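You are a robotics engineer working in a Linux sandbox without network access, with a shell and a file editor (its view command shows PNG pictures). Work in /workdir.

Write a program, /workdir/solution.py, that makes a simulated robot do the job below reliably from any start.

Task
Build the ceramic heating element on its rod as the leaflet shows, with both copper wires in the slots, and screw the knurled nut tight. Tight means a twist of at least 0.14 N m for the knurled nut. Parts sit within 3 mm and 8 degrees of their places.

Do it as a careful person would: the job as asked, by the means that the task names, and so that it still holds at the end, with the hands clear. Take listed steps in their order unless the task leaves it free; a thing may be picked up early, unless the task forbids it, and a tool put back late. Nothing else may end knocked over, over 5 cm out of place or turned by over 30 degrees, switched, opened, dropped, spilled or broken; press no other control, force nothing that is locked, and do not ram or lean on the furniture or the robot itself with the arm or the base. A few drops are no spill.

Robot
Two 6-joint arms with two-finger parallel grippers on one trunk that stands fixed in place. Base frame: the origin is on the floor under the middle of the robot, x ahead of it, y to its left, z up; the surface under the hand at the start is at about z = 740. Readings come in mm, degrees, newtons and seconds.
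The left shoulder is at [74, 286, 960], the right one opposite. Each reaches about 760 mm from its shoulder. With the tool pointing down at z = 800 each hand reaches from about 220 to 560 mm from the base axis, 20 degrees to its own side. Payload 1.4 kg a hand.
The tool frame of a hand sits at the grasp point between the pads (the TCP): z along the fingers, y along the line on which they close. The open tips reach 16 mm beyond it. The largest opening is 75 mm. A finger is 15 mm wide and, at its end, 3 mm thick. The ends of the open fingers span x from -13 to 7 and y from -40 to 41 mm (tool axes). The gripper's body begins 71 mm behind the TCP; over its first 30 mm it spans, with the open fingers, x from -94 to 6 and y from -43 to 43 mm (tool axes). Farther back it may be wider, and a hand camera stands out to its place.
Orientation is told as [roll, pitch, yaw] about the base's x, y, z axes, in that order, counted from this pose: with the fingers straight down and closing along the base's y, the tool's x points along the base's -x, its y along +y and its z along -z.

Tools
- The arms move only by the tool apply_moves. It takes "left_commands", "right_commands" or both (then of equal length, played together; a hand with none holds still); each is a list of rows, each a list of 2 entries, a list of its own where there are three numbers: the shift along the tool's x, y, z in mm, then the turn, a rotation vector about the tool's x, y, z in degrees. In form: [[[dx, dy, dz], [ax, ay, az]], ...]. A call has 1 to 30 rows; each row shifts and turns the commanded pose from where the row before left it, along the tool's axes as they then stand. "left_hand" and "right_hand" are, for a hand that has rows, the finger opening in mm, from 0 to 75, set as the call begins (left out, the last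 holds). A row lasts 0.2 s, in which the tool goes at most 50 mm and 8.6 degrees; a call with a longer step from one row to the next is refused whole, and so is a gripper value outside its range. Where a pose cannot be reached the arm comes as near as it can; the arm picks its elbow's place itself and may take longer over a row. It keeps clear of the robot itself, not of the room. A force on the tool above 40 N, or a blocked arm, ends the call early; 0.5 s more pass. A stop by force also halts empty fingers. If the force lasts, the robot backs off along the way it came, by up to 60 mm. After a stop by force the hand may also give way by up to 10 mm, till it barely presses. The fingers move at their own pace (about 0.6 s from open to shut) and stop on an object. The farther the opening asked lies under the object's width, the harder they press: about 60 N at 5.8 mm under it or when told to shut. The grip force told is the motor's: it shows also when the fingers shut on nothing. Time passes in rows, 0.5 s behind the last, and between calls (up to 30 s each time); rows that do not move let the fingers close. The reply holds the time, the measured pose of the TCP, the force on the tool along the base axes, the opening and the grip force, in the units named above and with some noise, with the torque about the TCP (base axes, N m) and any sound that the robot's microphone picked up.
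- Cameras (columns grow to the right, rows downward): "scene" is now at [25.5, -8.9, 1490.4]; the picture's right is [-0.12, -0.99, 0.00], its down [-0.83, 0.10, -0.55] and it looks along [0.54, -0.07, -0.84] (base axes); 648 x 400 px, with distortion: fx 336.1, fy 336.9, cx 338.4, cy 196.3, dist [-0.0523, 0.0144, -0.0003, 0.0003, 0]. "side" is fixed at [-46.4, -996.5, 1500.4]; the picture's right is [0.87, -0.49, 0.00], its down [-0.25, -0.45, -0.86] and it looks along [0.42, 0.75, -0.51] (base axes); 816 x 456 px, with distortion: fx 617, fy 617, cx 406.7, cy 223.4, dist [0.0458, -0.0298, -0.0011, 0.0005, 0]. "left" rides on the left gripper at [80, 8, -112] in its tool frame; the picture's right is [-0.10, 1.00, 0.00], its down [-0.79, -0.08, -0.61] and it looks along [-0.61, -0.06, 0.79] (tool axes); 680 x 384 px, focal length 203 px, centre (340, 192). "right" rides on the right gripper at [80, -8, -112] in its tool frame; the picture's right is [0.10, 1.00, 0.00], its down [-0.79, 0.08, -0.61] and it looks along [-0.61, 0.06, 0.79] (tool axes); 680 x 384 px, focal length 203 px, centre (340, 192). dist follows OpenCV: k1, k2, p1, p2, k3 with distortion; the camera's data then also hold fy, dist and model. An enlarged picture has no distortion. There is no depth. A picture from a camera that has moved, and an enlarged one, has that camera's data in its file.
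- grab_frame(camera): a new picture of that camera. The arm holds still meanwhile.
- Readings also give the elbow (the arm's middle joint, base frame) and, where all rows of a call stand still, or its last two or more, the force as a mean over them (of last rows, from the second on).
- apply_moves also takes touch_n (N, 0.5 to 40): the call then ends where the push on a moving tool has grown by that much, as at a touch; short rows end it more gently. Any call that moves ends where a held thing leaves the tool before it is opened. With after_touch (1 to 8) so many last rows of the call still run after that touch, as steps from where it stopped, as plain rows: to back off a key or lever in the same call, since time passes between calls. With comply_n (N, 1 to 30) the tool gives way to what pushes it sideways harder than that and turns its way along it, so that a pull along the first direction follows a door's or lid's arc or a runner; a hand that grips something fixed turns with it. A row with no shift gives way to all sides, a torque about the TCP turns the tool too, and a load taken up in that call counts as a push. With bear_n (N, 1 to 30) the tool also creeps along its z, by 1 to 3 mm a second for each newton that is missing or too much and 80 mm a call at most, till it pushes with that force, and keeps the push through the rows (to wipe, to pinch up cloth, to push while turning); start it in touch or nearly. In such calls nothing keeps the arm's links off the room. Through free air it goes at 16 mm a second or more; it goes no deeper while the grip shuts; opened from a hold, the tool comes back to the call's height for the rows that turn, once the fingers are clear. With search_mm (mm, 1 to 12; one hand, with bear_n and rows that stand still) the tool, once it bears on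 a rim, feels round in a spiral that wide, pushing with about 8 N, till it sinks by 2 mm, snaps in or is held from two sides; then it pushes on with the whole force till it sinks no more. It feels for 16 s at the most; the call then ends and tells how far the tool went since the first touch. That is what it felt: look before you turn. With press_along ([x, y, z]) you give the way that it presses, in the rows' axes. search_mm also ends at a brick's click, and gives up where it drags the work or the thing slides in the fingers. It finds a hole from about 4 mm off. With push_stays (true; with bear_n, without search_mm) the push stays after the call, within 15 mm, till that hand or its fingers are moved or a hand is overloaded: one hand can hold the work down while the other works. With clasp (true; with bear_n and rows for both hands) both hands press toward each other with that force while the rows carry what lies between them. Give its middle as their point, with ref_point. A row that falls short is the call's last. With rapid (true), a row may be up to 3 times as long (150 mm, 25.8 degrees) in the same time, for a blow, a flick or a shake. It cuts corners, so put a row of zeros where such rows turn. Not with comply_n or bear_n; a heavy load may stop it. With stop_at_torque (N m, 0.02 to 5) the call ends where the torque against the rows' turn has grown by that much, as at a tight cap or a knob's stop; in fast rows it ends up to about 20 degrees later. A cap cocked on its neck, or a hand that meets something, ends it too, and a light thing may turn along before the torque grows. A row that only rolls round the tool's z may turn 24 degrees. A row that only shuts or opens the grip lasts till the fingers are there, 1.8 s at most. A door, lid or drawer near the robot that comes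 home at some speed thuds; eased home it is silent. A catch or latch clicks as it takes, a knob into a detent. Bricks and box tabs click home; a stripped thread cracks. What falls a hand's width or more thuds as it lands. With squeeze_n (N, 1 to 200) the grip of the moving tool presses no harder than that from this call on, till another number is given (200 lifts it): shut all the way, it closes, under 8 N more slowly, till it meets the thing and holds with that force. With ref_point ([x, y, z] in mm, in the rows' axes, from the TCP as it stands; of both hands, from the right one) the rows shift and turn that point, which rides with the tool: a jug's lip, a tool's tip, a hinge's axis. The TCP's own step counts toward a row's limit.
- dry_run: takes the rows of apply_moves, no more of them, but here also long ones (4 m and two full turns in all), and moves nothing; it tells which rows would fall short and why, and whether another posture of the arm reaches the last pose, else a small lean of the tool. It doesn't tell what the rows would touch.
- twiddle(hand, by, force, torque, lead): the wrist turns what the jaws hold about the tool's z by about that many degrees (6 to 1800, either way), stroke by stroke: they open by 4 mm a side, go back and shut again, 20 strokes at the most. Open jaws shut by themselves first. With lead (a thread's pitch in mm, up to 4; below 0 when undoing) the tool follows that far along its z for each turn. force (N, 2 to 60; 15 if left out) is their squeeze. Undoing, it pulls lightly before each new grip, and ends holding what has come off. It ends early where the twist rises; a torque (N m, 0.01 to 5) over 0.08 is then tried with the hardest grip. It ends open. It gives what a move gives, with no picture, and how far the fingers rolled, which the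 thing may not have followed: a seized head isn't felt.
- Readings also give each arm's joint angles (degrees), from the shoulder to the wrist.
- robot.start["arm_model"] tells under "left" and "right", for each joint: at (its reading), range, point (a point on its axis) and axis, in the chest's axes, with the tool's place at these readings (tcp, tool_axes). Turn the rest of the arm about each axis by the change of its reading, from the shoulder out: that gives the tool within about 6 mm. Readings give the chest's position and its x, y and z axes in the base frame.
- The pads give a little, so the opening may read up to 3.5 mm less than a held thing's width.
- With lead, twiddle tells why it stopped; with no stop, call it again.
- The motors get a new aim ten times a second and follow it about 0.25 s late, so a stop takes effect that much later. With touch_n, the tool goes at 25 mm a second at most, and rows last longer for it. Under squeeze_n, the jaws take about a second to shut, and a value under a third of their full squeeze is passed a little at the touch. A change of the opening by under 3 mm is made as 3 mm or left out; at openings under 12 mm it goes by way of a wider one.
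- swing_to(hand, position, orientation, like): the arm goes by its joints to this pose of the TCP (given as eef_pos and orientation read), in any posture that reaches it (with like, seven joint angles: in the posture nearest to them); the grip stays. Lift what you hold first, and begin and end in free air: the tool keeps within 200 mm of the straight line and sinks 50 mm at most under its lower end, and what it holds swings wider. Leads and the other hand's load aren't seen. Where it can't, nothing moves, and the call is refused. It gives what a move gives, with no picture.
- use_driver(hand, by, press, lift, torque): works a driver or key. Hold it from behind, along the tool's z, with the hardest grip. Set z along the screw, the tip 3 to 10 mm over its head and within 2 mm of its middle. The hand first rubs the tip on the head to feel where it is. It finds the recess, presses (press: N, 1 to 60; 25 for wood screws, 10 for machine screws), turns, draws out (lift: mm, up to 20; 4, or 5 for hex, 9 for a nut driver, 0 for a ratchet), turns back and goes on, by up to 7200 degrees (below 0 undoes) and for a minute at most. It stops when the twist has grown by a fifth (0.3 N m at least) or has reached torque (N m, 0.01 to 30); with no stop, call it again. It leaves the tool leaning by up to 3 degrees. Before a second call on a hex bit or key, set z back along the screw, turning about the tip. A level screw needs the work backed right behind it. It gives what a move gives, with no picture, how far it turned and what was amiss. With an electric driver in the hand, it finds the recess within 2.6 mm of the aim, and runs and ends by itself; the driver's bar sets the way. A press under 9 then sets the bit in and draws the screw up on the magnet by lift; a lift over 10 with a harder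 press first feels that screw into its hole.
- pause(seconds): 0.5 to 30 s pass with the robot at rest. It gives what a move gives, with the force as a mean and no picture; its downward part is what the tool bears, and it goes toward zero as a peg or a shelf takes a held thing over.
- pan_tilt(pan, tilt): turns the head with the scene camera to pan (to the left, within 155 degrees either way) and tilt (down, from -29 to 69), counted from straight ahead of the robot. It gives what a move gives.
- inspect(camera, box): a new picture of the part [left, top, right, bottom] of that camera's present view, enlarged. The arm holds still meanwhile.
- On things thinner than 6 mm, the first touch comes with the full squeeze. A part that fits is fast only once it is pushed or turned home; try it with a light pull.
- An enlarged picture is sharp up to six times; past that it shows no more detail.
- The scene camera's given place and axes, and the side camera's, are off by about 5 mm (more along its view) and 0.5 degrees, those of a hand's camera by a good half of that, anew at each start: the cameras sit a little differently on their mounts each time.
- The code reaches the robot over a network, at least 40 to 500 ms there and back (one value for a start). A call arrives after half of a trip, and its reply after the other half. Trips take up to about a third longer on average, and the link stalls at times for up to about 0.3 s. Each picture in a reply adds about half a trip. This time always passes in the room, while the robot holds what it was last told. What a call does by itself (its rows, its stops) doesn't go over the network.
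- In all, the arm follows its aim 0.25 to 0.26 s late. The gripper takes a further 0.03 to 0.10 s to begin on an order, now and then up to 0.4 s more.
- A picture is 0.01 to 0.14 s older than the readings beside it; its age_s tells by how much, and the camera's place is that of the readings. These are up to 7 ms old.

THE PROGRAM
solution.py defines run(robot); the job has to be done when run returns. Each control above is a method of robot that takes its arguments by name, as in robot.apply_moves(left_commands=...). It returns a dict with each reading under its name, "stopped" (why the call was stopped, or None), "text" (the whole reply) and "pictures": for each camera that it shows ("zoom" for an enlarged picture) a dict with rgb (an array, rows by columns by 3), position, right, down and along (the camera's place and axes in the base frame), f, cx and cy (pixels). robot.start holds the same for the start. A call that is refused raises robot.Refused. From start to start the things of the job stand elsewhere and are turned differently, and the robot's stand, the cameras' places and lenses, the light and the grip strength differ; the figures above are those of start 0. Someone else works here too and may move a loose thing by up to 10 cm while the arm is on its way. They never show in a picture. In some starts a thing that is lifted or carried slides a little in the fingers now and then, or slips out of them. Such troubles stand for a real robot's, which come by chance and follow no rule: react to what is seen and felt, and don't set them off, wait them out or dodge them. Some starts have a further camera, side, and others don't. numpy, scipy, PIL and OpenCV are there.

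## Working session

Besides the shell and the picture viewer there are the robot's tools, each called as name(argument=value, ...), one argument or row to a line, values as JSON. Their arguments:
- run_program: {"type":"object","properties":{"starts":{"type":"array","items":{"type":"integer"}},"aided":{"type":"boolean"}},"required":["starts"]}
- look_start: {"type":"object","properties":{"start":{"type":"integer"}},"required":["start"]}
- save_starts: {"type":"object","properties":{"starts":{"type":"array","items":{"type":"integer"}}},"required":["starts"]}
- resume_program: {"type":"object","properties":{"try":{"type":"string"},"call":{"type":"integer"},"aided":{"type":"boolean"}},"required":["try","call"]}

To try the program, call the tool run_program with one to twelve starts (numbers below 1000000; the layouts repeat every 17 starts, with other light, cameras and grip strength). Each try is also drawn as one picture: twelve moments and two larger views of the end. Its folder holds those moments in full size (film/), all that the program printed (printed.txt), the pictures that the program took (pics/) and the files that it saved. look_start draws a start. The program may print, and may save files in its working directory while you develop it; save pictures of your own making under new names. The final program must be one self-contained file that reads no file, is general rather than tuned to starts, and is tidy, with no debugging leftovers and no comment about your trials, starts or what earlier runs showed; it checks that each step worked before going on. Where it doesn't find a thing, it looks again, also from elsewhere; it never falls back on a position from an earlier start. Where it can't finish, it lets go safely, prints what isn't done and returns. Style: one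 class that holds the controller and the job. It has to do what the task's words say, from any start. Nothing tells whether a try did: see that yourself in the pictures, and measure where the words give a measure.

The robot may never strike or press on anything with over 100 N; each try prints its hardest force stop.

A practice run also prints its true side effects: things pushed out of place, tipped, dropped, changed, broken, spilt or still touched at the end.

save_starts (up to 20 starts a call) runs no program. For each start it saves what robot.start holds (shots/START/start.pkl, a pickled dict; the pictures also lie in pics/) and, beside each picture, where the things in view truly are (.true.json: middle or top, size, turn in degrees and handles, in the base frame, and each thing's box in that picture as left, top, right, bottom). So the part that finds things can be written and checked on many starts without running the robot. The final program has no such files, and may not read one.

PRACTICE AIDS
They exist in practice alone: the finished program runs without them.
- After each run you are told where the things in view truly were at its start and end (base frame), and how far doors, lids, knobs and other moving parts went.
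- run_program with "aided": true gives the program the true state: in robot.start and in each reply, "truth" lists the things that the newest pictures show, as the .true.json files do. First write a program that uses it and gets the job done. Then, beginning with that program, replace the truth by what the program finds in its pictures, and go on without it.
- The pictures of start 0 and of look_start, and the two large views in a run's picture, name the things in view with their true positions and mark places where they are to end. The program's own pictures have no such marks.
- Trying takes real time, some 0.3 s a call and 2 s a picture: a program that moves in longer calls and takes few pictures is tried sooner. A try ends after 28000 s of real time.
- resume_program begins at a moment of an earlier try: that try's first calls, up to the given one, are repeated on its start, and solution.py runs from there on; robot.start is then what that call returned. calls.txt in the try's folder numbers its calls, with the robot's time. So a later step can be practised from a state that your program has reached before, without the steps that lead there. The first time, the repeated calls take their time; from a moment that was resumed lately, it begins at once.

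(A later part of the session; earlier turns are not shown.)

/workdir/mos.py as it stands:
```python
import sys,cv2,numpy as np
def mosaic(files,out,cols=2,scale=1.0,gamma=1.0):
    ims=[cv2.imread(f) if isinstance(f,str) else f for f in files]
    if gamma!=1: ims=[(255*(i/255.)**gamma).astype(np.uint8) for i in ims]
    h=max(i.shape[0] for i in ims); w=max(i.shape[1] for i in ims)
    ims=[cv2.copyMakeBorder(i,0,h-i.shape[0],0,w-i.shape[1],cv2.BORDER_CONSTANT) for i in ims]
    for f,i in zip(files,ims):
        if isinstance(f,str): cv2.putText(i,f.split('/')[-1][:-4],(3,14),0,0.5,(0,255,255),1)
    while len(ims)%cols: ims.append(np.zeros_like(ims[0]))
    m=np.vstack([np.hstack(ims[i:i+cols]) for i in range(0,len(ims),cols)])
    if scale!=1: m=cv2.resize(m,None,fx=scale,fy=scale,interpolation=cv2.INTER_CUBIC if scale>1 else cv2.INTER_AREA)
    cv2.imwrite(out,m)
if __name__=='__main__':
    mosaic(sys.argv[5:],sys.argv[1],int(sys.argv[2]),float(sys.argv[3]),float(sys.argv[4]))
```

```bash
cd /workdir && sed -n 1030,1300p solution.py
```

```text
    def is_on_rod(self, kind):
        """Whether the scene camera shows the part in the next place on the rod."""
        self.face_table()
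        seat = self.head @ frame(UP * (kind.height / 2 - bare_rod(self.stacked) + 4 * (kind is NUT)))
        view = balanced(self.look("scene", seat[:3, 3], 150), self.head)
        view.screens = [(partial(inside, head_model(bare_rod(self.stacked))[0]), self.head)]
        fit = best_stance(view, kind, seat, (0,), 22)
        offset = length(np.cross(fit.pose[:3, 3] - seat[:3, 3], unit(seat[:3, 3] - view.eye)))
        return fit.score > 0.27 and offset < 8.5 and abs(fit.pose[2, 2]) > 0.9

    # ------------------------------------------------------------ choosing a grasp

    def hover(self, head, kind, gap):
        """Pose of a part whose underside is `gap` mm above the rod's tip."""
        return head @ frame(UP * (gap + kind.height / 2))

    def threading_options(self, hand, kind, grips):
        """For each pose of the part in the tool: its best turn on the rod, and the cost of that."""
        holds = np.linalg.inv(np.reshape(grips, (-1, 4, 4)))
        facing = self.outward(hand, self.head[:3, 3]) + 30 * (kind is NUT)
        yaws = np.degrees(np.arctan2(holds[:, 1, 2], holds[:, 0, 2])) + heading(self.head[:3, 0])
        turns = 180 * np.round((facing - yaws) / 180) if kind.slots else wrapped(facing - yaws)
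        holds = np.array([spin(degrees) for degrees in turns]) @ holds
        room = np.min([solve(self.arms[hand], self.hover(self.head, kind, gap) @ holds)[1]
                       for gap in (30, -bare_rod(self.stacked))], 0)
        lean = np.degrees(np.arccos(np.clip(-holds[:, 2, 2], -1, 1)))
        roll = np.degrees(np.arcsin(np.clip(np.abs(holds[:, 2, 1]), 0, 1)))
        cost = strain(room) + np.abs(lean - 46) / 8 + roll / 8
        if kind.slots:
            slant = np.abs(wrapped(yaws - heading(self.head[:3, 1]), 180))
            cost += np.interp(slant, [0, 20, 32, 45, 52, 58], [0.8, 0, 0, 1.5, 4, 9], right=np.inf)
        fits = (room > 1) & (lean > 27) & (lean < 65) & (roll < 20) & (holds[:, 2, 0] < 0)
        return turns, np.where(fits, cost, np.inf)

    def free_spot(self, hand, ignore):
        """A place on the board that has room round it and suits the hand."""
        spots = place(self.head, [(x, y, -HEAD_HEIGHT) for x in range(-220, 221, 20) for y in range(-80, 81, 20)])
        shoulder = self.arms[hand].points[0] * [1, 1, 0]
        lanes = spots[:, None] + unit(shoulder - spots * [1, 1, 0])[:, None] * np.array([[0], [60], [120]])
        things = [*self.columns(ignore), (self.head[:3, 3], length(SLABS[2, :2]))]
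        room = np.min([length(lanes[..., :2] - top[:2]) - radius for top, radius in things], 0)
        room = (room + [0, 15, 15]).min(1)
        return spots[np.argmax(np.minimum(room, 75) - 0.15 * length(spots[:, :2] - shoulder[:2] - [430, 0]))]

    def resting_options(self, hand, kind, grips, ignore=None):
        """For each pose of the part in the tool: the best tool pose to set it down from, and its cost.

        Best is upright, or so near it that it rocks upright, with the slots across the arm's way;
        else on its side, with its top toward the arm.
        """
        spot, rock = self.free_spot(hand, ignore), 12 if kind is NUT else 28
        outward = self.outward(hand, spot)
        owners, poses, costs = [], [], []
        for number, grip in enumerate(grips):
            upright = np.degrees(np.arctan2(-grip[0, 2], -grip[2, 2]))
            for tilt, yaw in product((0, 90, 180, 270), outward + np.arange(-90, 91, 15)):
                lean = wrapped(upright + tilt)
                askew = 0 if tilt % 180 else np.clip(np.clip(lean, -25, 50) - lean, -rock, rock)
                if not -52 < lean + askew < 60:
                    continue
                axes = tool_axes(yaw, lean + askew)
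                part = frame(axes=axes) @ grip
                if tilt % 180:
                    astray = abs(wrapped(heading(-part[:3, 2]) - outward, 180 if kind.flips else 360))
                    costs.append(10 + np.interp(astray, [30, 90, 180], [0, 6, 30]))
                else:
                    astray = kind.slots * abs(wrapped(heading(part[:3, 1]) - outward, 180))
                    costs.append(np.interp(astray, [25, 60, 90], [0, 2, 8]) + 40 * (tilt > 0 and not kind.flips))
                poses.append(frame(spot + UP * extent(kind, part)[1] - part[:3, 3], axes))
                owners.append(number)
        poses, owners = np.array(poses), np.array(owners)
        tips, body, around = self.clearance(poses, 2 * kind.radius + 14, ignore)
        room = np.minimum(solve(self.arms[hand], poses)[1], solve(self.arms[hand], frame(45 * UP) @ poses)[1])
        costs = costs + strain(room) + 50 * (room < 3)
        costs += np.maximum(0, 12 - body) / 2 + np.maximum(0, -tips) + np.maximum(0, 20 - around) / 5
        best = [np.argmin(np.where(owners == number, costs, np.inf)) for number in range(len(grips))]
        return poses[best], costs[best]

    def grasps(self, hand, part):
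        """Tool poses that pinch the part across its axis without touching anything else, and their costs."""
        kind, axis = part.kind, part.pose[:3, 2]
        middle = place(part.pose, kind.waist * UP)
        poses, costs = [], []
        for yaw, lean in product(self.outward(hand, middle) + np.arange(-90, 91, 6), (0, 12, 24, 34, 42, 46, 50, 55)):
            level = tool_axes(yaw, lean)
            across = np.cross(axis, level[:, 2])
            across = unit(across) * np.sign(across @ level[:, 1]) if length(across) > 0.15 else level[:, 1]
            if abs(across @ axis) < 0.05 and abs(across[2]) < 0.65:
                axes = np.c_[np.cross(across, level[:, 2]), across, level[:, 2]]
                poses += [frame(middle - axes @ point, axes) for point in GRIP_POINTS]
                costs += [2 * abs(across[2]) + shallow for shallow in (0.0, 0.5, 2.5)]
        poses, costs = np.array(poses), np.array(costs)
        tips, body, around = self.clearance(poses, 2 * kind.radius + 18, part)
        room = np.minimum(*(solve(self.arms[hand], [above(pose, rise) for pose in poses])[1] for rise in (0, 45)))
        sight = middle + ((poses @ self.mounts[hand])[:, None, :3, 3] - middle) * np.array([[0.3], [0.5], [0.7]])
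        screened = np.maximum(0, 8 - self.distances(sight + 5 * UP, part).min(1))
        costs += strain(room) + np.maximum(0, 16 - body) / 3 + 2 * np.maximum(0, 2 - tips)
        costs += np.maximum(0, 20 - around) / 5 + screened / 3
        for failed in self.failed_grasps:
            if length(failed.tool[:3, 3] - middle) < 30:
                costs += 3 * (poses[:, :3, 2] @ failed.tool[:3, 2] > 0.95) + 2 * (failed.hand == hand)
        usable = (tips > -1.5) & (body > 5) & (room > 0)
        return poses[usable], costs[usable]

    def plans(self, part):
        """Ways to take the part: `direct` ones lead on to the rod, the others to a better place to lie."""
        found = []
        grasps = {hand: self.grasps(hand, part) for hand in HANDS}
        for direct, (hand, (poses, costs)) in product((True, False), grasps.items()):
            if not len(poses) or not direct and any(plan.direct and plan.cost < REGRASP_COST for plan in found):
                continue
            for lie in [part.pose, part.pose @ FLIP][:1 + (direct and part.kind.flips)]:
                grips = np.linalg.inv(poses) @ lie
                after = (self.threading_options(hand, part.kind, grips)[1] if direct
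                         else self.resting_options(hand, part.kind, grips, part)[1] + REGRASP_COST)
                found += [Record(part=part, hand=hand, lie=lie, tool=tool, cost=cost, direct=direct)
                          for tool, cost in zip(poses, costs + after) if cost < 60]
        return found

    def choose_plan(self, kind):
        """The cheapest way to take a part of this kind that the arm can really follow."""
        plans = [plan for part in self.known(kind) for plan in self.plans(part)]
        if not plans:
            raise RuntimeError(f"no {kind.name} that can be grasped is in sight")
        refused = []
        for plan in sorted(plans, key=lambda option: option.cost):
            if all(hand != plan.hand or length(difference(plan.tool, tool)) > 12 for hand, tool in refused):
                if self.can_reach(plan.hand, self.raised(plan.hand, plan.tool, self.head[2, 3]), plan.tool):
                    return plan
                refused.append((plan.hand, plan.tool))
        raise RuntimeError(f"the {kind.name} is out of reach")

    # ------------------------------------------------------------ picking and setting down

    def find(self, hand, kind, expected, reach, span, doubt, unsure=False):
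        """Find a part near its expected pose with a hand camera. If `unsure`, try its look-alike poses too."""
        view = self.look(hand, expected[:3, 3], span)
        fit = locate(view, kind.model, [expected], reach, doubt)
        fit = outdo(view, kind, fit, doubt) if unsure else fit
        if fit.score < SEEN:
            raise RuntimeError(f"the {kind.name} is not where it was")
        return Record(pose=keep_turn(kind, fit.pose, expected), view=view)

    def go_to_part(self, kind):
        """Bring a hand over a part of this kind. Gives the plan, once the hand's camera bears it out, and the fit."""
        for _ in range(4):
            plan = self.choose_plan(kind)
            hand, part = plan.hand, plan.part
            self.failed_grasps.append(plan)
            self.park(other(hand))
            self.travel(hand, above(plan.tool, 45), 2 * kind.radius + 20)
            self.not_found.append(part)
            fit = self.find(hand, kind, plan.lie, 30, 95, (20, 5), unsure=True)
            self.not_found.pop()
            tool = fit.pose @ inverse(plan.lie) @ plan.tool
            room = solve(self.arms[hand], [tool, above(tool, 45)])[1].min()
            if length(difference(fit.pose, plan.lie)[3:]) < 14 and room > -3:
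                return plan, fit
            part.pose = levelled(kind, nudged(fit.pose, UP * (part.pose[2, 3] - fit.pose[2, 3])))
        raise RuntimeError(f"the hands find no hold on the {kind.name}")

    def close_in(self, plan, fit, height, slack):
        """Bring the open hand, by sight, to within `slack` mm of a pose `height` mm above its grasp.

        Gives the last fit, with the distance that is left as its `miss`.
        """
        hand, hold = plan.hand, inverse(plan.lie) @ plan.tool
        for _ in range(3):
            arrived = self.settle(hand, above(fit.pose @ hold, height), 0.65 * slack, 0.7 * slack)
            fit = self.find(hand, plan.part.kind, fit.pose, 8, 60, (5, 2))
            error = difference(self.tool(hand), above(fit.pose @ hold, height))
            fit.miss = max(length(error[:2]), abs(error[2]))
            if fit.miss < slack or not arrived:
                break
        return fit

    def pick(self, plan, fit):
        """Centre the fingers over a part, lower them round it, take it up, and check that it came along."""
        hand, kind = plan.hand, plan.part.kind
        clear = extent(kind, fit.pose)[1] + 14
        for _ in range(3):
            self.move(hand, above(fit.pose @ inverse(plan.lie) @ plan.tool, clear + 8), pace=12)
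            fit = self.close_in(plan, fit, clear, 4.5)
            free_sag = self.sag[hand].copy()
            fit = self.close_in(plan, fit, 0, 2)
            if fit.miss < 4.5:
                break
            self.sag[hand] = free_sag
        else:
            raise RuntimeError(f"the hand does not get to the {kind.name}")
        self.fingers(hand, 0, squeeze_n=40 if kind is WASHER else 22)
        self.load = Record(hand=hand, kind=kind, grip=inverse(fit.view.tool) @ fit.pose,
                           ground=fit.pose[2, 3] - plan.lie[2, 3])
        self.loose = [part for part in self.loose if part is not plan.part]
        self.move(hand, nudged(self.aim[hand], 55 * UP), pace=12)
        self.check_load(unsure=not kind.flips)
        self.failed_grasps.pop()

    def holds_load(self):
        return self.load is not None and self.gap(self.load.hand) > 2 * self.load.kind.radius - 8

    def check_load(self, unsure=False):
        """Measure anew how the part sits in the fingers. If `unsure`, try its look-alike poses too."""
        hand, kind = self.load.hand, self.load.kind
        if not self.holds_load():
            raise RuntimeError(f"the {kind.name} is not in the fingers")
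        view = self.look(hand, place(self.tool(hand), self.load.grip[:3, 3]), 58)
        expected = view.tool @ self.load.grip
        depth = 0.1 if kind is WASHER else 3  # the pads hide the washer's width, and with it its distance
        fit = locate(view, kind.model, [expected], 8, (5, 4, depth))
        if fit.score < SEEN + 0.1:
            pivoted = [nudged(expected, degrees=view.tool[:3, 1] * degrees) for degrees in range(-40, 41, 8)]
            wider = locate(view, kind.model, pivoted, 14, (8, 6, depth), 8)
            wider = refine(view, kind.model, wider.pose, (5, 4, depth))
            fit = wider if wider.score > fit.score + 0.05 else fit
        fit = outdo(view, kind, fit, (5, 4, depth)) if unsure else fit
        unmoved = length(difference(fit.pose, expected)[:3]) < 2
        if fit.score < SEEN - 0.14 * unmoved:
            raise RuntimeError(f"the {kind.name} does not show in the fingers")
        self.load.grip = inverse(view.tool) @ keep_turn(kind, fit.pose, expected)

    def lower(self, hand, way, step):
        """Go down by `way` mm, or until the hand no longer follows. Tells whether it got there."""
        floor = self.tool(hand)[2, 3] - way
        while self.tool(hand)[2, 3] > floor + 2:
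            before = self.tool(hand)[2, 3]
            drop = np.clip(before - floor, 5, step)
            self.move(hand, nudged(self.aim[hand], -drop * UP), pace=6)
            if before - self.tool(hand)[2, 3] < drop / 3:
                return False
        return True

    def release(self, hand, opening):
        self.load = None
        self.fingers(hand, opening)

    def set_down(self):
        """Put the held part on a free place of the board."""
        hand, kind = self.load.hand, self.load.kind
        tool = nudged(self.resting_options(hand, kind, [self.load.grip])[0][0], UP * self.load.ground)
        self.travel(hand, nudged(tool, 45 * UP))
        self.move(hand, nudged(tool, 18 * UP), pace=10)
        self.lower(hand, self.tool(hand)[2, 3] - tool[2, 3] + 7, 6)
        self.move(hand, nudged(self.aim[hand], 2 * UP))
        self.release(hand, 2 * kind.radius + 14)
        self.move(hand, nudged(self.aim[hand], 55 * UP), pace=12)

    # ------------------------------------------------------------ threading

    def rod_view(self, hand, tip, shown, margin):
        """A picture of the top `shown` mm of the rod, in which the held part counts as a screen."""
        view = self.look(hand, tip - UP * shown / 2, shown + 2 * margin)
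        if self.load is not None:
            view.screens = [(partial(inside, self.load.kind.model[0]), view.tool @ self.load.grip)]
        return view

    def sight_rod(self, hand, expected, reach):
        """Fit of the head's pose as the hand's camera has it."""
        model, doubt = stack_model(self.stacked), 4 if reach > 10 else 1
        view = self.rod_view(hand, expected[:3, 3], bare_rod(self.stacked) + 20 if self.stacked else 110, reach + 3)
        rolls = (-4, -2, 0, 2, 4) if reach > 10 else (0,)
        guesses = [nudged(expected, degrees=view.axes[2] * roll) for roll in rolls]
        fit = locate(view, model, guesses, reach, (8, doubt, max(12, reach / 2)), 6)
        guesses = [nudged(fit.pose, degrees=UP * yaw) for yaw in (doubt + 1) * np.linspace(-1.5, 1.5, 5)]
        fit = max((locate(view, model, [guess], 2.5 * doubt, (6, 3), 1) for guess in guesses), key=score_of)
        fit = refine(view, model, fit.pose, (10, 6), (3, 2, 2, 2))
        return fit

    def sight_tip(self, hand, head):
        """The head's pose, made exact at the rod's tip from a close picture."""
        bare = bare_rod(self.stacked)
```

```bash
cd /workdir && sed -n 1300,1560p solution.py; sed -n 345,385p runs/041_start323/calls.txt
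```

```text
        bare = bare_rod(self.stacked)
        view, model = self.rod_view(hand, head[:3, 3], min(bare, 40), 8), head_model(min(bare, 50))
        fit = locate(view, model, [head], 3, (3, 0.1, 0.1))
        return fit.pose if fit.score > 0.3 else head

    def over_rod(self, head, gap):
        """The tool pose that holds the part's underside `gap` mm above the rod's tip."""
        turns, costs = self.threading_options(self.load.hand, self.load.kind, self.load.grip)
        if np.isinf(costs[0]):
            raise RuntimeError(f"the {self.load.kind.name} sits badly in the fingers")
        return self.hover(head, self.load.kind, gap) @ spin(turns[0]) @ inverse(self.load.grip)

    def underside(self, head):
        """Middle of the held part's underside, from the rod's tip."""
        pose = inverse(head) @ self.tool(self.load.hand) @ self.load.grip
        return place(pose, -UP * self.load.kind.height / 2)

    def thread(self):
        """Bring the held part's hole over the rod's tip and on to it. Gives the head's pose as seen."""
        hand, head = self.load.hand, self.head
        self.travel(hand, self.over_rod(head, 32))
        for lift in (0, 12, 24):
            if lift:
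                self.move(hand, self.over_rod(head, 32 + lift), pace=8)
            self.check_load()
            fit = self.sight_rod(hand, head, 24 + lift / 2)
            if fit.score > SEEN:
                break
        else:
            raise RuntimeError("the rod does not show")
        head = fit.pose
        for beyond in (-0.4, -1, 1, -2.5, 2.5, -4, 4):
            self.move(hand, self.over_rod(head, 19), pace=6)
            self.settle(hand, self.over_rod(head, 11), 1.8, 2.5)
            self.check_load()
            fit = self.sight_rod(hand, head, 5)
            head = self.sight_tip(hand, fit.pose if fit.score > SEEN else head)
            ahead = unit(self.tool(hand)[:3, 2] * [1, 1, 0])
            self.settle(hand, nudged(self.over_rod(head, 6), ahead * beyond), 0.6, 2.5)
            if self.enter(head):
                return head
            self.move(hand, nudged(self.aim[hand], 20 * UP), pace=6)
        raise RuntimeError(f"the {self.load.kind.name} does not go on the rod")

    def enter(self, head):
        """Dip the held part on to the rod. False if it meets the tip instead."""
        hand, kind, before = self.load.hand, self.load.kind, self.load.grip
        for attempt in range(3):
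            self.dip(hand, *((4, 0) if attempt else (self.underside(head)[2] + 7,)))
            if kind is NUT and attempt == 1:
                self.twist_load(-60)
            self.check_load()
            shift = difference(self.load.grip, before)
            if length(shift[:3]) > 3 or angle(self.load.grip[:3, 2], before[:3, 2]) > 7:
                return False
            if self.underside(head)[2] < -3.5 and (attempt or kind is not NUT):
                return length(self.underside(head)[:2]) < 6 + 4 * (kind is NUT)
        return False

    def twist_load(self, degrees):
        """Turn the held part about its own axis."""
        hand, part = self.load.hand, self.aim[self.load.hand] @ self.load.grip
        self.lead(hand, [pose @ inverse(self.load.grip) for pose in route([part, part @ spin(degrees)], 30)])

    def slide_home(self, head):
        """Lower the threaded part over the wires to just above its seat, or till the rod's tip nears the palm."""
        hand, kind = self.load.hand, self.load.kind
        if kind.slots:
            self.lower(hand, self.underside(head)[2] + WIRE_DROP - 6, 30)
            self.lower(hand, self.underside(head)[2] + WIRE_DROP + 10, 10)
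            for degrees in (7, -14, 21, -28, 0):
                if self.underside(head)[2] < -WIRE_DROP - 4:
                    break
                if not degrees:
                    raise RuntimeError(f"the {kind.name}'s slots do not meet the wires")
                self.twist_load(degrees)
        tool = inverse(head) @ self.tool(hand)
        fingertip = place(tool, [7, 0, 16])[2]
        to_seat = min(self.underside(head)[2], fingertip) + bare_rod(self.stacked) - 3
        to_palm = fingertip + np.interp(angle(tool[:3, 2], -UP), [27, 46, 60], [85, 104, 125])
        self.lower(hand, min(to_seat, to_palm), 30)

    def withdraw(self, hand):
        """Draw the open fingers back from the rod."""
        back = -unit(self.tool(hand)[:3, 2] * [1, 1, 0])
        self.move(hand, nudged(self.aim[hand], 45 * back + 20 * UP), pace=15)

    def mount(self, kind):
        """Put a part of this kind on the rod, or else where it can be grasped better."""
        if not self.known(kind):
            self.survey(kind)
        plan, fit = self.go_to_part(kind)
        self.pick(plan, fit)
        if self.threading_options(plan.hand, kind, self.load.grip)[1][0] > (60 if plan.direct else 4):
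            self.set_down()
            return
        head = self.thread()
        if kind is not NUT:
            self.slide_home(head)
        self.release(plan.hand, 2 * kind.radius + 25)
        self.withdraw(plan.hand)
        self.shift_arm(plan.hand, (self.head[:3, 3] - head[:3, 3]) / 2)

    # ------------------------------------------------------------ screwing the nut down

    def sight_nut(self, hand):
        """How far the open hand is from its place round the nut, and the gap that is left under the nut."""
        fit = self.find(hand, NUT, self.tool(hand) @ inverse(NUT_HOLD), 12, 70, (5, 3))
        seated = (NUT.height + DISC.height) / 2 + WASHER.height
        disc = locate(fit.view, COVERED_DISC, [fit.pose @ frame(-UP * (seated + 3))], 6, (5, 2))
        error = difference(fit.view.tool @ inverse(NUT_HOLD), fit.pose) * [1, 1, 1, 1, 1, 0]
        return Record(pose=fit.pose, error=error, gap=place(inverse(disc.pose), fit.pose[:3, 3])[2] - seated)

    def arc_to(self, hand, end):
        """Tool poses that swing the hand round the nut to `end`, a commanded pose of the nut."""
        return [pose @ NUT_HOLD for pose in route([self.aim[hand] @ inverse(NUT_HOLD), end], 30)]

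    def twist(self, hand):
        return self.readings[hand + "_moment"][2]

    def feel_twist(self, hand, end, friction):
        """Turn the nut in small steps until it resists enough. Gives the twist that was reached."""
        self.fingers(hand, 0, squeeze_n=50)
        start, share, most = self.aim[hand] @ inverse(NUT_HOLD), 0.0, 0.0
        way = difference(end, start)
        while share < 0.99 and most <= TIGHT_TWIST:
            share += (2 if most > TIGHT_TWIST / 2 else 4) / NUT_STROKE
            self.lead(hand, [nudged(start, way[:3] * share, way[3:] * share) @ NUT_HOLD] * 2)
            most = max(most, self.twist(hand) - friction)
        return most

    def tighten(self):
        """Screw the nut down stroke by stroke, letting go in between, until it is seated and tight."""
        tip = self.head[:3, 3]
        hand = min(HANDS, key=lambda side: length(tip - self.arms[side].points[0]))
        nut = frame(tip - 3 * UP) @ spin(self.outward(hand, tip) + NUT_STROKE / 2)
        self.park(other(hand))
        self.travel(hand, nudged(nut @ NUT_HOLD, 45 * UP), 46)
        nut = self.find(hand, NUT, nut, 24, 85, (20, 5)).pose
        self.move(hand, nudged(nut @ NUT_HOLD, 35 * UP), nudged(nut @ NUT_HOLD, 12 * UP), pace=10)
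        self.settle(hand, nut @ NUT_HOLD, 2, 2)
        start = self.aim[hand] @ inverse(NUT_HOLD)
        end = start @ spin(-NUT_STROKE)
        self.lead(hand, self.arc_to(hand, end))
        frictions, gaps, stopped, twist = [self.twist(hand)], [], None, 0.0
        for _ in range(60):
            seen = self.sight_nut(hand)
            gaps.append(seen.gap)
            if twist > TIGHT_TWIST and -1.5 < seen.gap < 2.2:
                print(f"The nut is seated and withstands a twist of {twist:.2f} N m.")
                self.tight = True
                self.withdraw(hand)
                return
            stalled = len(gaps) > 6 and gaps[-7] - gaps[-1] < 0.5
            if len(gaps) > 14 and gaps[-15] - gaps[-1] < 0.5:
                break
            if not stopped and twist < TIGHT_TWIST:
                end = nudged(end, -0.7 * seen.error[:3], -0.5 * seen.error[3:])
            start = self.return_to(hand, start)
            if stopped or stalled or seen.gap < 1.2:
                stopped, twist = None, self.feel_twist(hand, end, np.median(frictions))
            else:
                self.fingers(hand, 0, squeeze_n=20)
                stopped, twist = self.follow(hand, self.arc_to(hand, end), stop_at_torque=0.2), 0.0
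                frictions.append(self.twist(hand))
            self.fingers(hand, 46)
        raise RuntimeError("the nut does not get tight")

    def return_to(self, hand, start):
        """Swing the open hand back round the nut and centre it there. Gives a better `start` for the next time."""
        self.lead(hand, self.arc_to(hand, start))
        seen = self.sight_nut(hand)
        if length(seen.error[:2]) > 3.5 or abs(seen.error[2]) > 2.5:
            self.settle(hand, seen.pose @ NUT_HOLD, 2, 1.8)
        return nudged(start, -0.7 * seen.error[:3], -0.5 * seen.error[3:])

    # ------------------------------------------------------------ the job

    def let_go(self):
        """Get the hands up out of the work, and put down what they hold."""
        tip = self.head[:3, 3]
        self.call("pause", seconds=1)
        if not self.holds_load():
            self.load = None
        for hand in HANDS:
            if self.load is None or self.load.hand != hand:
                self.follow(hand, [self.aim[hand]], np.clip(self.gap(hand), 50, 75))
            here = self.tool(hand)[:3, 3]
            height = tip[2] + 35 if length(here[:2] - tip[:2]) < 50 else TABLE_HEIGHT + 80
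            if here[2] < height:
                self.follow(hand, route([self.aim[hand], nudged(self.aim[hand], UP * (height - here[2]))], 10))
        if self.load is not None:
            self.set_down()

    def step(self):
        """Try the next step of the leaflet, and see whether it worked."""
        stage = self.stacked
        if self.load is not None:
            self.let_go()
        try:
            if stage < len(ORDER):
                self.mount(ORDER[stage])
            else:
                self.tighten()
        except self.setbacks as setback:
            print("Setback:", setback)
            self.let_go()
        self.stacked = min(stage, len(ORDER) - 1)
        if self.is_on_rod(ORDER[self.stacked]):
            self.stacked += 1
        else:
            self.loose, self.tight = [], False

    def work(self):
        self.find_head()
        self.survey(ORDER[0])
        for hand in HANDS:
            self.align(hand)
        attempts = [0] * (len(ORDER) + 1)
        while not self.tight and attempts[self.stacked] < ATTEMPTS:
            attempts[self.stacked] += 1
            try:
                self.step()
            except self.setbacks as setback:
                print("Setback:", setback)

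    def stand_clear(self):
        """Leave nothing in the fingers, and take the hands out of the work."""
        if self.holds_load():
            hand, kind = self.load.hand, self.load.kind
            self.lower(hand, self.tool(hand)[2, 3] - TABLE_HEIGHT, 10)
            self.release(hand, 2 * kind.radius + 14)
        self.face_table()

    def report(self):
        if self.tight:
            print("The element is built and its nut is tight.")
        else:
            undone = [f"put on the {kind.name}" for kind in ORDER[self.stacked:]] + ["tighten the nut"]
            print("Not done: " + ", ".join(undone) + ".")


def run(robot):
    job = Job(robot)
    for phase in (job.work, job.stand_clear):
        try:
            phase()
        except job.setbacks as problem:
            print("Stopped:", problem)
    job.report()
345 514.4 s inspect
346 515.5 s apply_moves
347 519.1 s apply_moves
348 519.2 s inspect
349 522.9 s apply_moves
350 526.5 s apply_moves
351 526.5 s inspect
352 528.2 s apply_moves
353 529.9 s apply_moves
354 531.4 s pause
355 532.2 s apply_moves
356 533.4 s apply_moves
357 534.2 s apply_moves
358 537.2 s apply_moves
359 537.2 s inspect
360 537.4 s inspect
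361 538.0 s inspect
362 538.1 s inspect
363 538.5 s inspect
364 538.7 s inspect
365 538.8 s inspect
366 539.3 s inspect
367 539.5 s inspect
368 539.6 s inspect
369 539.8 s inspect
370 539.9 s inspect
371 541.0 s dry_run
372 544.8 s apply_moves
373 544.9 s inspect
374 546.0 s apply_moves
375 549.6 s apply_moves
376 549.7 s inspect
377 551.2 s apply_moves
378 552.8 s pause
379 553.6 s apply_moves
380 554.6 s apply_moves
381 556.4 s apply_moves
382 559.1 s apply_moves
383 559.2 s inspect
384 559.4 s inspect
385 559.9 s inspect
```

```bash
cd /workdir && cat dev/callpics.py; python3 dev/callpics.py 041_start323 351 360 361 362 373 376 384 385
```

```text
import sys,glob,cv2,json,numpy as np; sys.path.insert(0,'/workdir')
from mos import mosaic
ims=[]; d='/workdir/runs/'+sys.argv[1]; want=[int(a) for a in sys.argv[2:]]
F=sorted(glob.glob(d+'/pics/*_zoom.png'),key=lambda p:int(p.split('/')[-1].split('_')[0])); n=0
for l in open(d+'/calls.txt'):
    l=l.split()
    if l[3]=='inspect':
        n+=1
        if int(l[0]) in want:
            J=json.load(open(F[n-1][:-3]+'json')); print(l[0],l[1],{k:np.round(J[k],2).tolist() for k in('position','along') if k in J} or J)
            im=cv2.imread(F[n-1]); im=im[::-1,::-1] if J.get('down',[0,0,1])[2]>0 else im
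            im=(255*(im/im.max())**.7).astype(np.uint8).copy(); cv2.putText(im,l[0],(4,24),0,.75,(0,255,255),2); ims.append(im)
mosaic(ims,'/workdir/pics/m1.png',2,0.85)
351 526.5 {'position': [386.1, -327.4, 789.5], 'along': [0.53, 0.84, -0.14]}
360 537.4 {'position': [28.0, -0.1, 1492.6], 'along': [0.57, -0.0, -0.82]}
361 538.0 {'position': [28.0, -0.1, 1492.6], 'along': [0.57, -0.0, -0.82]}
362 538.1 {'position': [28.0, -0.1, 1492.6], 'along': [0.57, -0.0, -0.82]}
373 544.9 {'position': [293.5, -222.7, 828.5], 'along': [0.99, 0.08, -0.11]}
376 549.7 {'position': [291.2, -220.5, 803.8], 'along': [0.99, 0.07, -0.16]}
384 559.4 {'position': [28.0, -0.1, 1492.6], 'along': [0.57, -0.0, -0.82]}
385 559.9 {'position': [28.0, -0.1, 1492.6], 'along': [0.57, -0.0, -0.82]}
```

View /workdir/pics/m1.png

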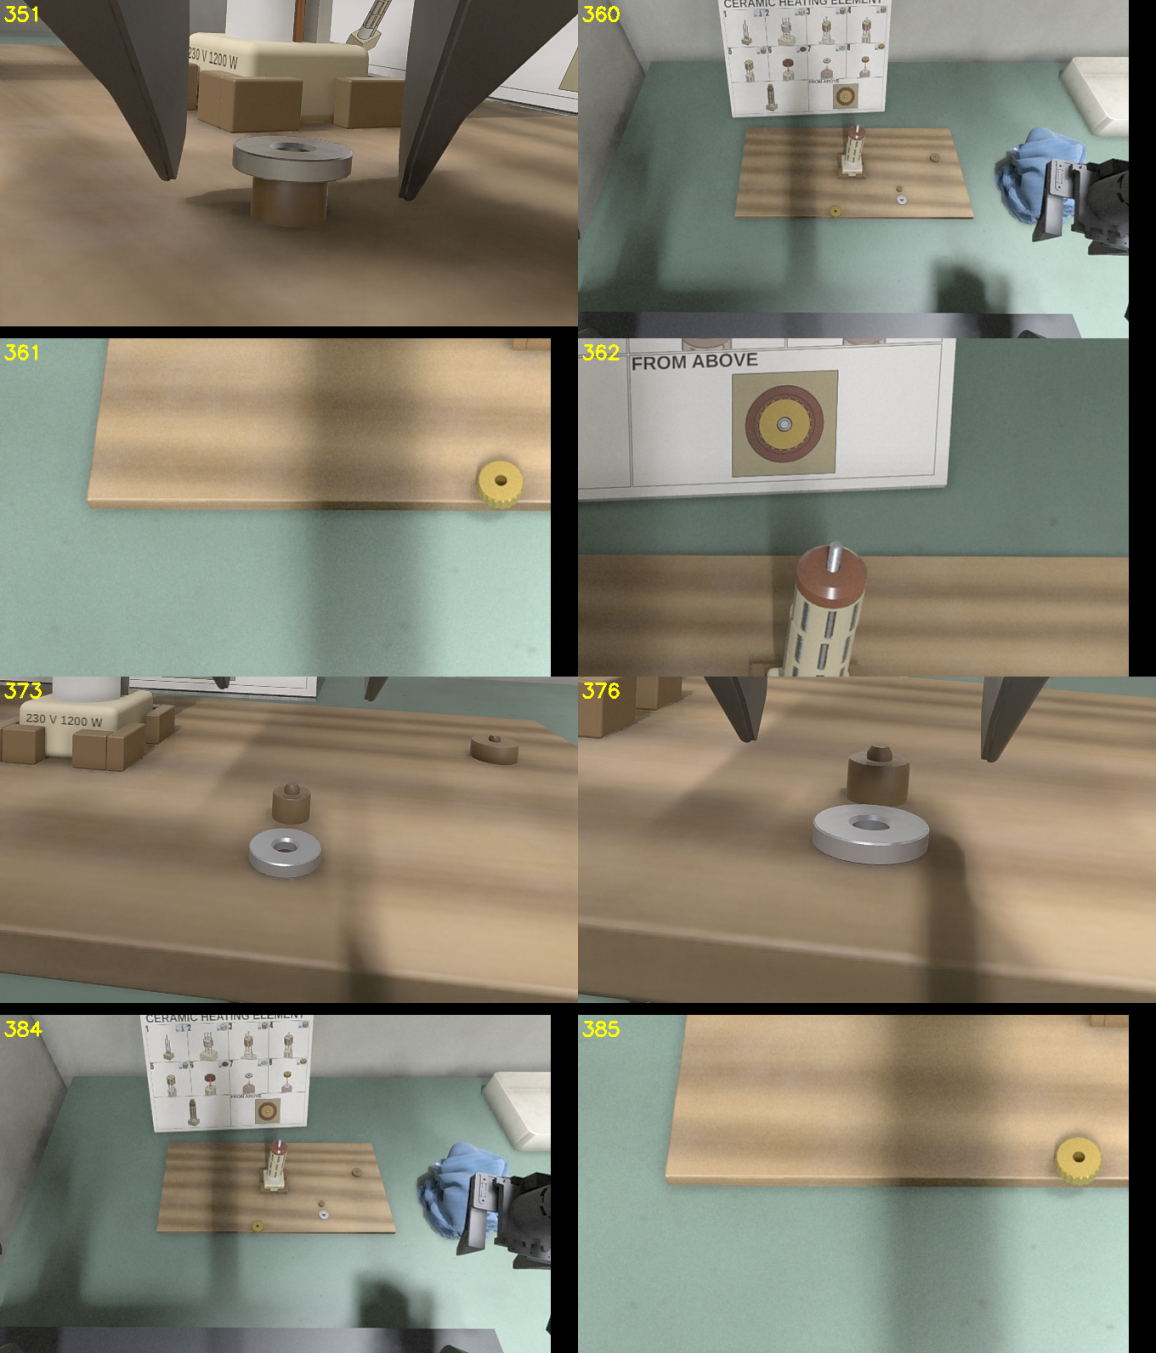

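```bash
cd /workdir && cat dev/full.py; cat mk.sh; cat dev/chk.py; ls runs | grep '^031'; python3 dev/chk.py 031
```

```text
def run(robot):
    s=Dev(Spy(robot)); finish(s,s.work)
cat dev/p[0-9]_*.py dev/spy.py "$@" > solution.py
import sys,glob,pickle,re,numpy as np
for d in sorted(glob.glob('/workdir/runs/'+sys.argv[1]+'*')):
    L=pickle.load(open(d+'/log.pkl','rb')); last={}; shirt=[]
    for i,e in enumerate(L):
        T=e[2].get('truth',[])
        for n in {t['name'] for t in T}: last[n]=[t for t in T if t['name']==n]
        for t in T:
            if t['name']=='blue t-shirt' and (not shirt or shirt[-1][1]!=t['centre']): shirt.append((i,t['centre']))
    txt=open(d+'/out.txt').read(); h=last['element head'][0]
    print(d.split('/')[-1],'head yaw',h['yaw'],[(n[-4:],int(t['centre'][2]),t['tilt'])+((int((t['yaw']-h['yaw']+90)%180-90),) if n[0] in 'cw' else ()) for n in ('cold spacer','wound bobbin','end disc','thick washer','knurled nut') for t in last[n]].__repr__().replace("'",'').replace(', ',','),re.findall(r'TWIST (\S+)',txt)[-1:], [(i,(np.array(c)-shirt[0][1]).tolist()) for i,c in shirt[1:4]])
031_start238
031_start241
031_start242
031_start243
031_start245
031_start246
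031_start247
031_start248
031_start249
031_start251
031_start252
031_start254
031_start238 head yaw -91.0 [(acer,789,0,-1),(bbin,814,0,-2),(bbin,842,0,-1),(bbin,870,180,-1),(disc,890,0),(sher,898,0),( nut,908,0)] ['0.33'] []
031_start241 head yaw -91.0 [(acer,789,0,-2),(bbin,842,0,-2),(bbin,814,0,-2),(bbin,870,0,2),(disc,890,0),(sher,898,0),( nut,908,0)] ['0.47'] []
031_start242 head yaw -91.0 [(acer,789,0,3),(bbin,870,0,0),(bbin,842,0,0),(bbin,814,0,3),(disc,890,0),(sher,898,0),( nut,908,0)] ['0.39'] []
031_start243 head yaw -91.0 [(acer,789,0,-1),(bbin,814,0,0),(bbin,870,0,0),(bbin,842,0,0),(disc,890,0),(sher,898,0),( nut,908,0)] ['0.35'] []
031_start245 head yaw -91.0 [(acer,789,0,-3),(bbin,814,0,6),(bbin,842,0,-1),(bbin,870,0,0),(disc,890,0),(sher,898,0),( nut,908,0)] ['0.39'] []
031_start246 head yaw -91.0 [(acer,789,0,1),(bbin,842,0,-1),(bbin,870,0,3),(bbin,814,0,-1),(disc,890,0),(sher,898,0),( nut,908,0)] ['0.43'] []
031_start247 head yaw -91.0 [(acer,789,0,1),(bbin,870,0,-3),(bbin,814,0,5),(bbin,842,0,-1),(disc,890,0),(sher,898,0),( nut,908,0)] ['0.35'] []
031_start248 head yaw -91.0 [(acer,789,0,0),(bbin,870,0,2),(bbin,814,0,1),(bbin,842,0,2),(disc,890,0),(sher,898,0),( nut,908,0)] ['0.36'] []
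031_start249 head yaw -91.0 [(acer,789,0,1),(bbin,814,0,-2),(bbin,842,0,-2),(bbin,870,0,0),(disc,890,0),(sher,898,0),( nut,908,0)] ['0.42'] []
031_start251 head yaw -91.0 [(acer,789,0,0),(bbin,842,0,-2),(bbin,814,0,-2),(bbin,870,0,-2),(disc,890,0),(sher,898,0),( nut,908,0)] ['0.37'] []
031_start252 head yaw -91.0 [(acer,789,0,1),(bbin,814,0,0),(bbin,842,0,0),(bbin,870,0,0),(disc,890,0),(sher,898,0),( nut,908,0)] ['0.35'] []
031_start254 head yaw -91.0 [(acer,789,0,1),(bbin,842,0,0),(bbin,814,0,-1),(bbin,870,180,0),(disc,890,0),(sher,898,0),( nut,908,0)] ['0.35'] [(422, [0.0, 1.0, -1.0]), (426, [0.0, 0.0, -1.0]), (427, [0.0, 1.0, -1.0])]
```

```bash
cd /workdir && printf 'def run(robot):\n    print(robot.start["text"][:1500])\n' > solution.py
```

```text
(no output)
```

resume_program(
  try="041_start323",
  call=377,
)

```text
start 323: the program ran to its end; ended at 551 s after 0 calls; force stops 1, the hardest at 40 N; side effects: none; picture: runs/042_start323/film.png
truly, at the start (base frame, mm): cold spacer middle [382.0, 55.0, 760.0], turned 141.0 degrees; wound bobbin middle [493.0, 160.0, 766.0], turned -31.0 degrees; wound bobbin middle [571.0, -28.0, 766.0], turned 73.0 degrees; wound bobbin middle [686.0, -137.0, 757.0], turned -87.0 degrees; end disc middle [550.0, -310.0, 767.0], turned -90.0 degrees; thick washer middle [460.0, -210.0, 763.0], turned -90.0 degrees; knurled nut middle [396.0, -57.0, 759.0], turned -78.0 degrees; element head middle [520.0, -100.0, 833.0], turned -90.0 degrees; element kit board middle [520.0, -100.0, 754.0], turned -90.0 degrees; blue t-shirt middle [472.0, -548.0, 784.0], its own corners (two of the hem, then the upper outer ends) [[378.0, -556.0, 743.0], [482.0, -529.0, 742.0], [391.0, -676.0, 752.0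], [403.0, -488.0, 741.0]], the middle of its top edge [582.0, -579.0, 744.0], 12% lying open
truly, at the end (base frame, mm): cold spacer middle [521.0, -100.0, 789.0], turned 90.0 degrees; wound bobbin middle [520.0, -100.0, 814.0], turned -90.0 degrees; wound bobbin middle [520.0, -100.0, 842.0], turned 89.0 degrees; wound bobbin middle [520.0, -100.0, 870.0], turned 90.0 degrees; end disc middle [520.0, -100.0, 890.0], turned -48.0 degrees; thick washer middle [431.0, -211.0, 754.0], turned -88.0 degrees; knurled nut middle [396.0, -57.0, 759.0], turned -78.0 degrees; element head middle [520.0, -100.0, 833.0], turned -90.0 degrees; element kit board middle [520.0, -100.0, 754.0], turned -90.0 degrees; blue t-shirt middle [472.0, -548.0, 784.0], its own corners (two of the hem, then the upper outer ends) [[378.0, -556.0, 743.0], [482.0, -529.0, 742.0], [391.0, -676.0, 752.0], [403.0, -488.0, 741.0]], the middle of its top edge [582.0, -579.0, 744.0], 12% lying open; dry element leaflet middle [801.0, 9.0, 873.0], turned -87.0 degrees
t: 551.2
left_eef_pos: [228.6, 370.8, 999.2]
left_orientation: [0.5, -14.7, 15.2]
left_force: [0.2, 0.6, -0.5]
left_moment: [-0.02, 0.02, -0.04]
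left_finger_gap: 74.6
left_finger_force: 0.0
left_joint angles: [-22.3, -23.3, 0.0, 117.9, 70.8, 88.7, -6.9]
left_elbow: [-18.1, 267.9, 1201.9]
right_eef_pos: [422.8, -211.9, 760.8]
right_orientation: [-1.5, -42.8, 1.9]
right_force: [-0.1, 0.2, -0.5]
right_moment: [0.0, -0.02, -0.02]
right_finger_gap: 42.0
right_finger_force: 0.1
right_joint angles: [17.7, 26.7, 0.0, 141.6, -29.7, 102.1, 11.8]
right_elbow: [192.1, -258.2, 1196.0]
right joints allow a turn about the tool's z of: [110.0, -130.0]
chest position: [-0.1, -0.1, 960.1]
chest axes: [[1.0, 0.0, 0.0], [0.0, 1.0, 0.0], [0.0, 0.0, 1.0]]
head pan, tilt: [-0.1, 55.1]
stops so far: 1, the hardest at 40 N
stopped in row 5 (right hand): the force on the tool passed its limit at 40 N (the readings are from after the stop); the commanded pose is now the measured one
```

```bash
cd /workdir && cp bak/final_b.py solution.py
```

```text
(no output)
```

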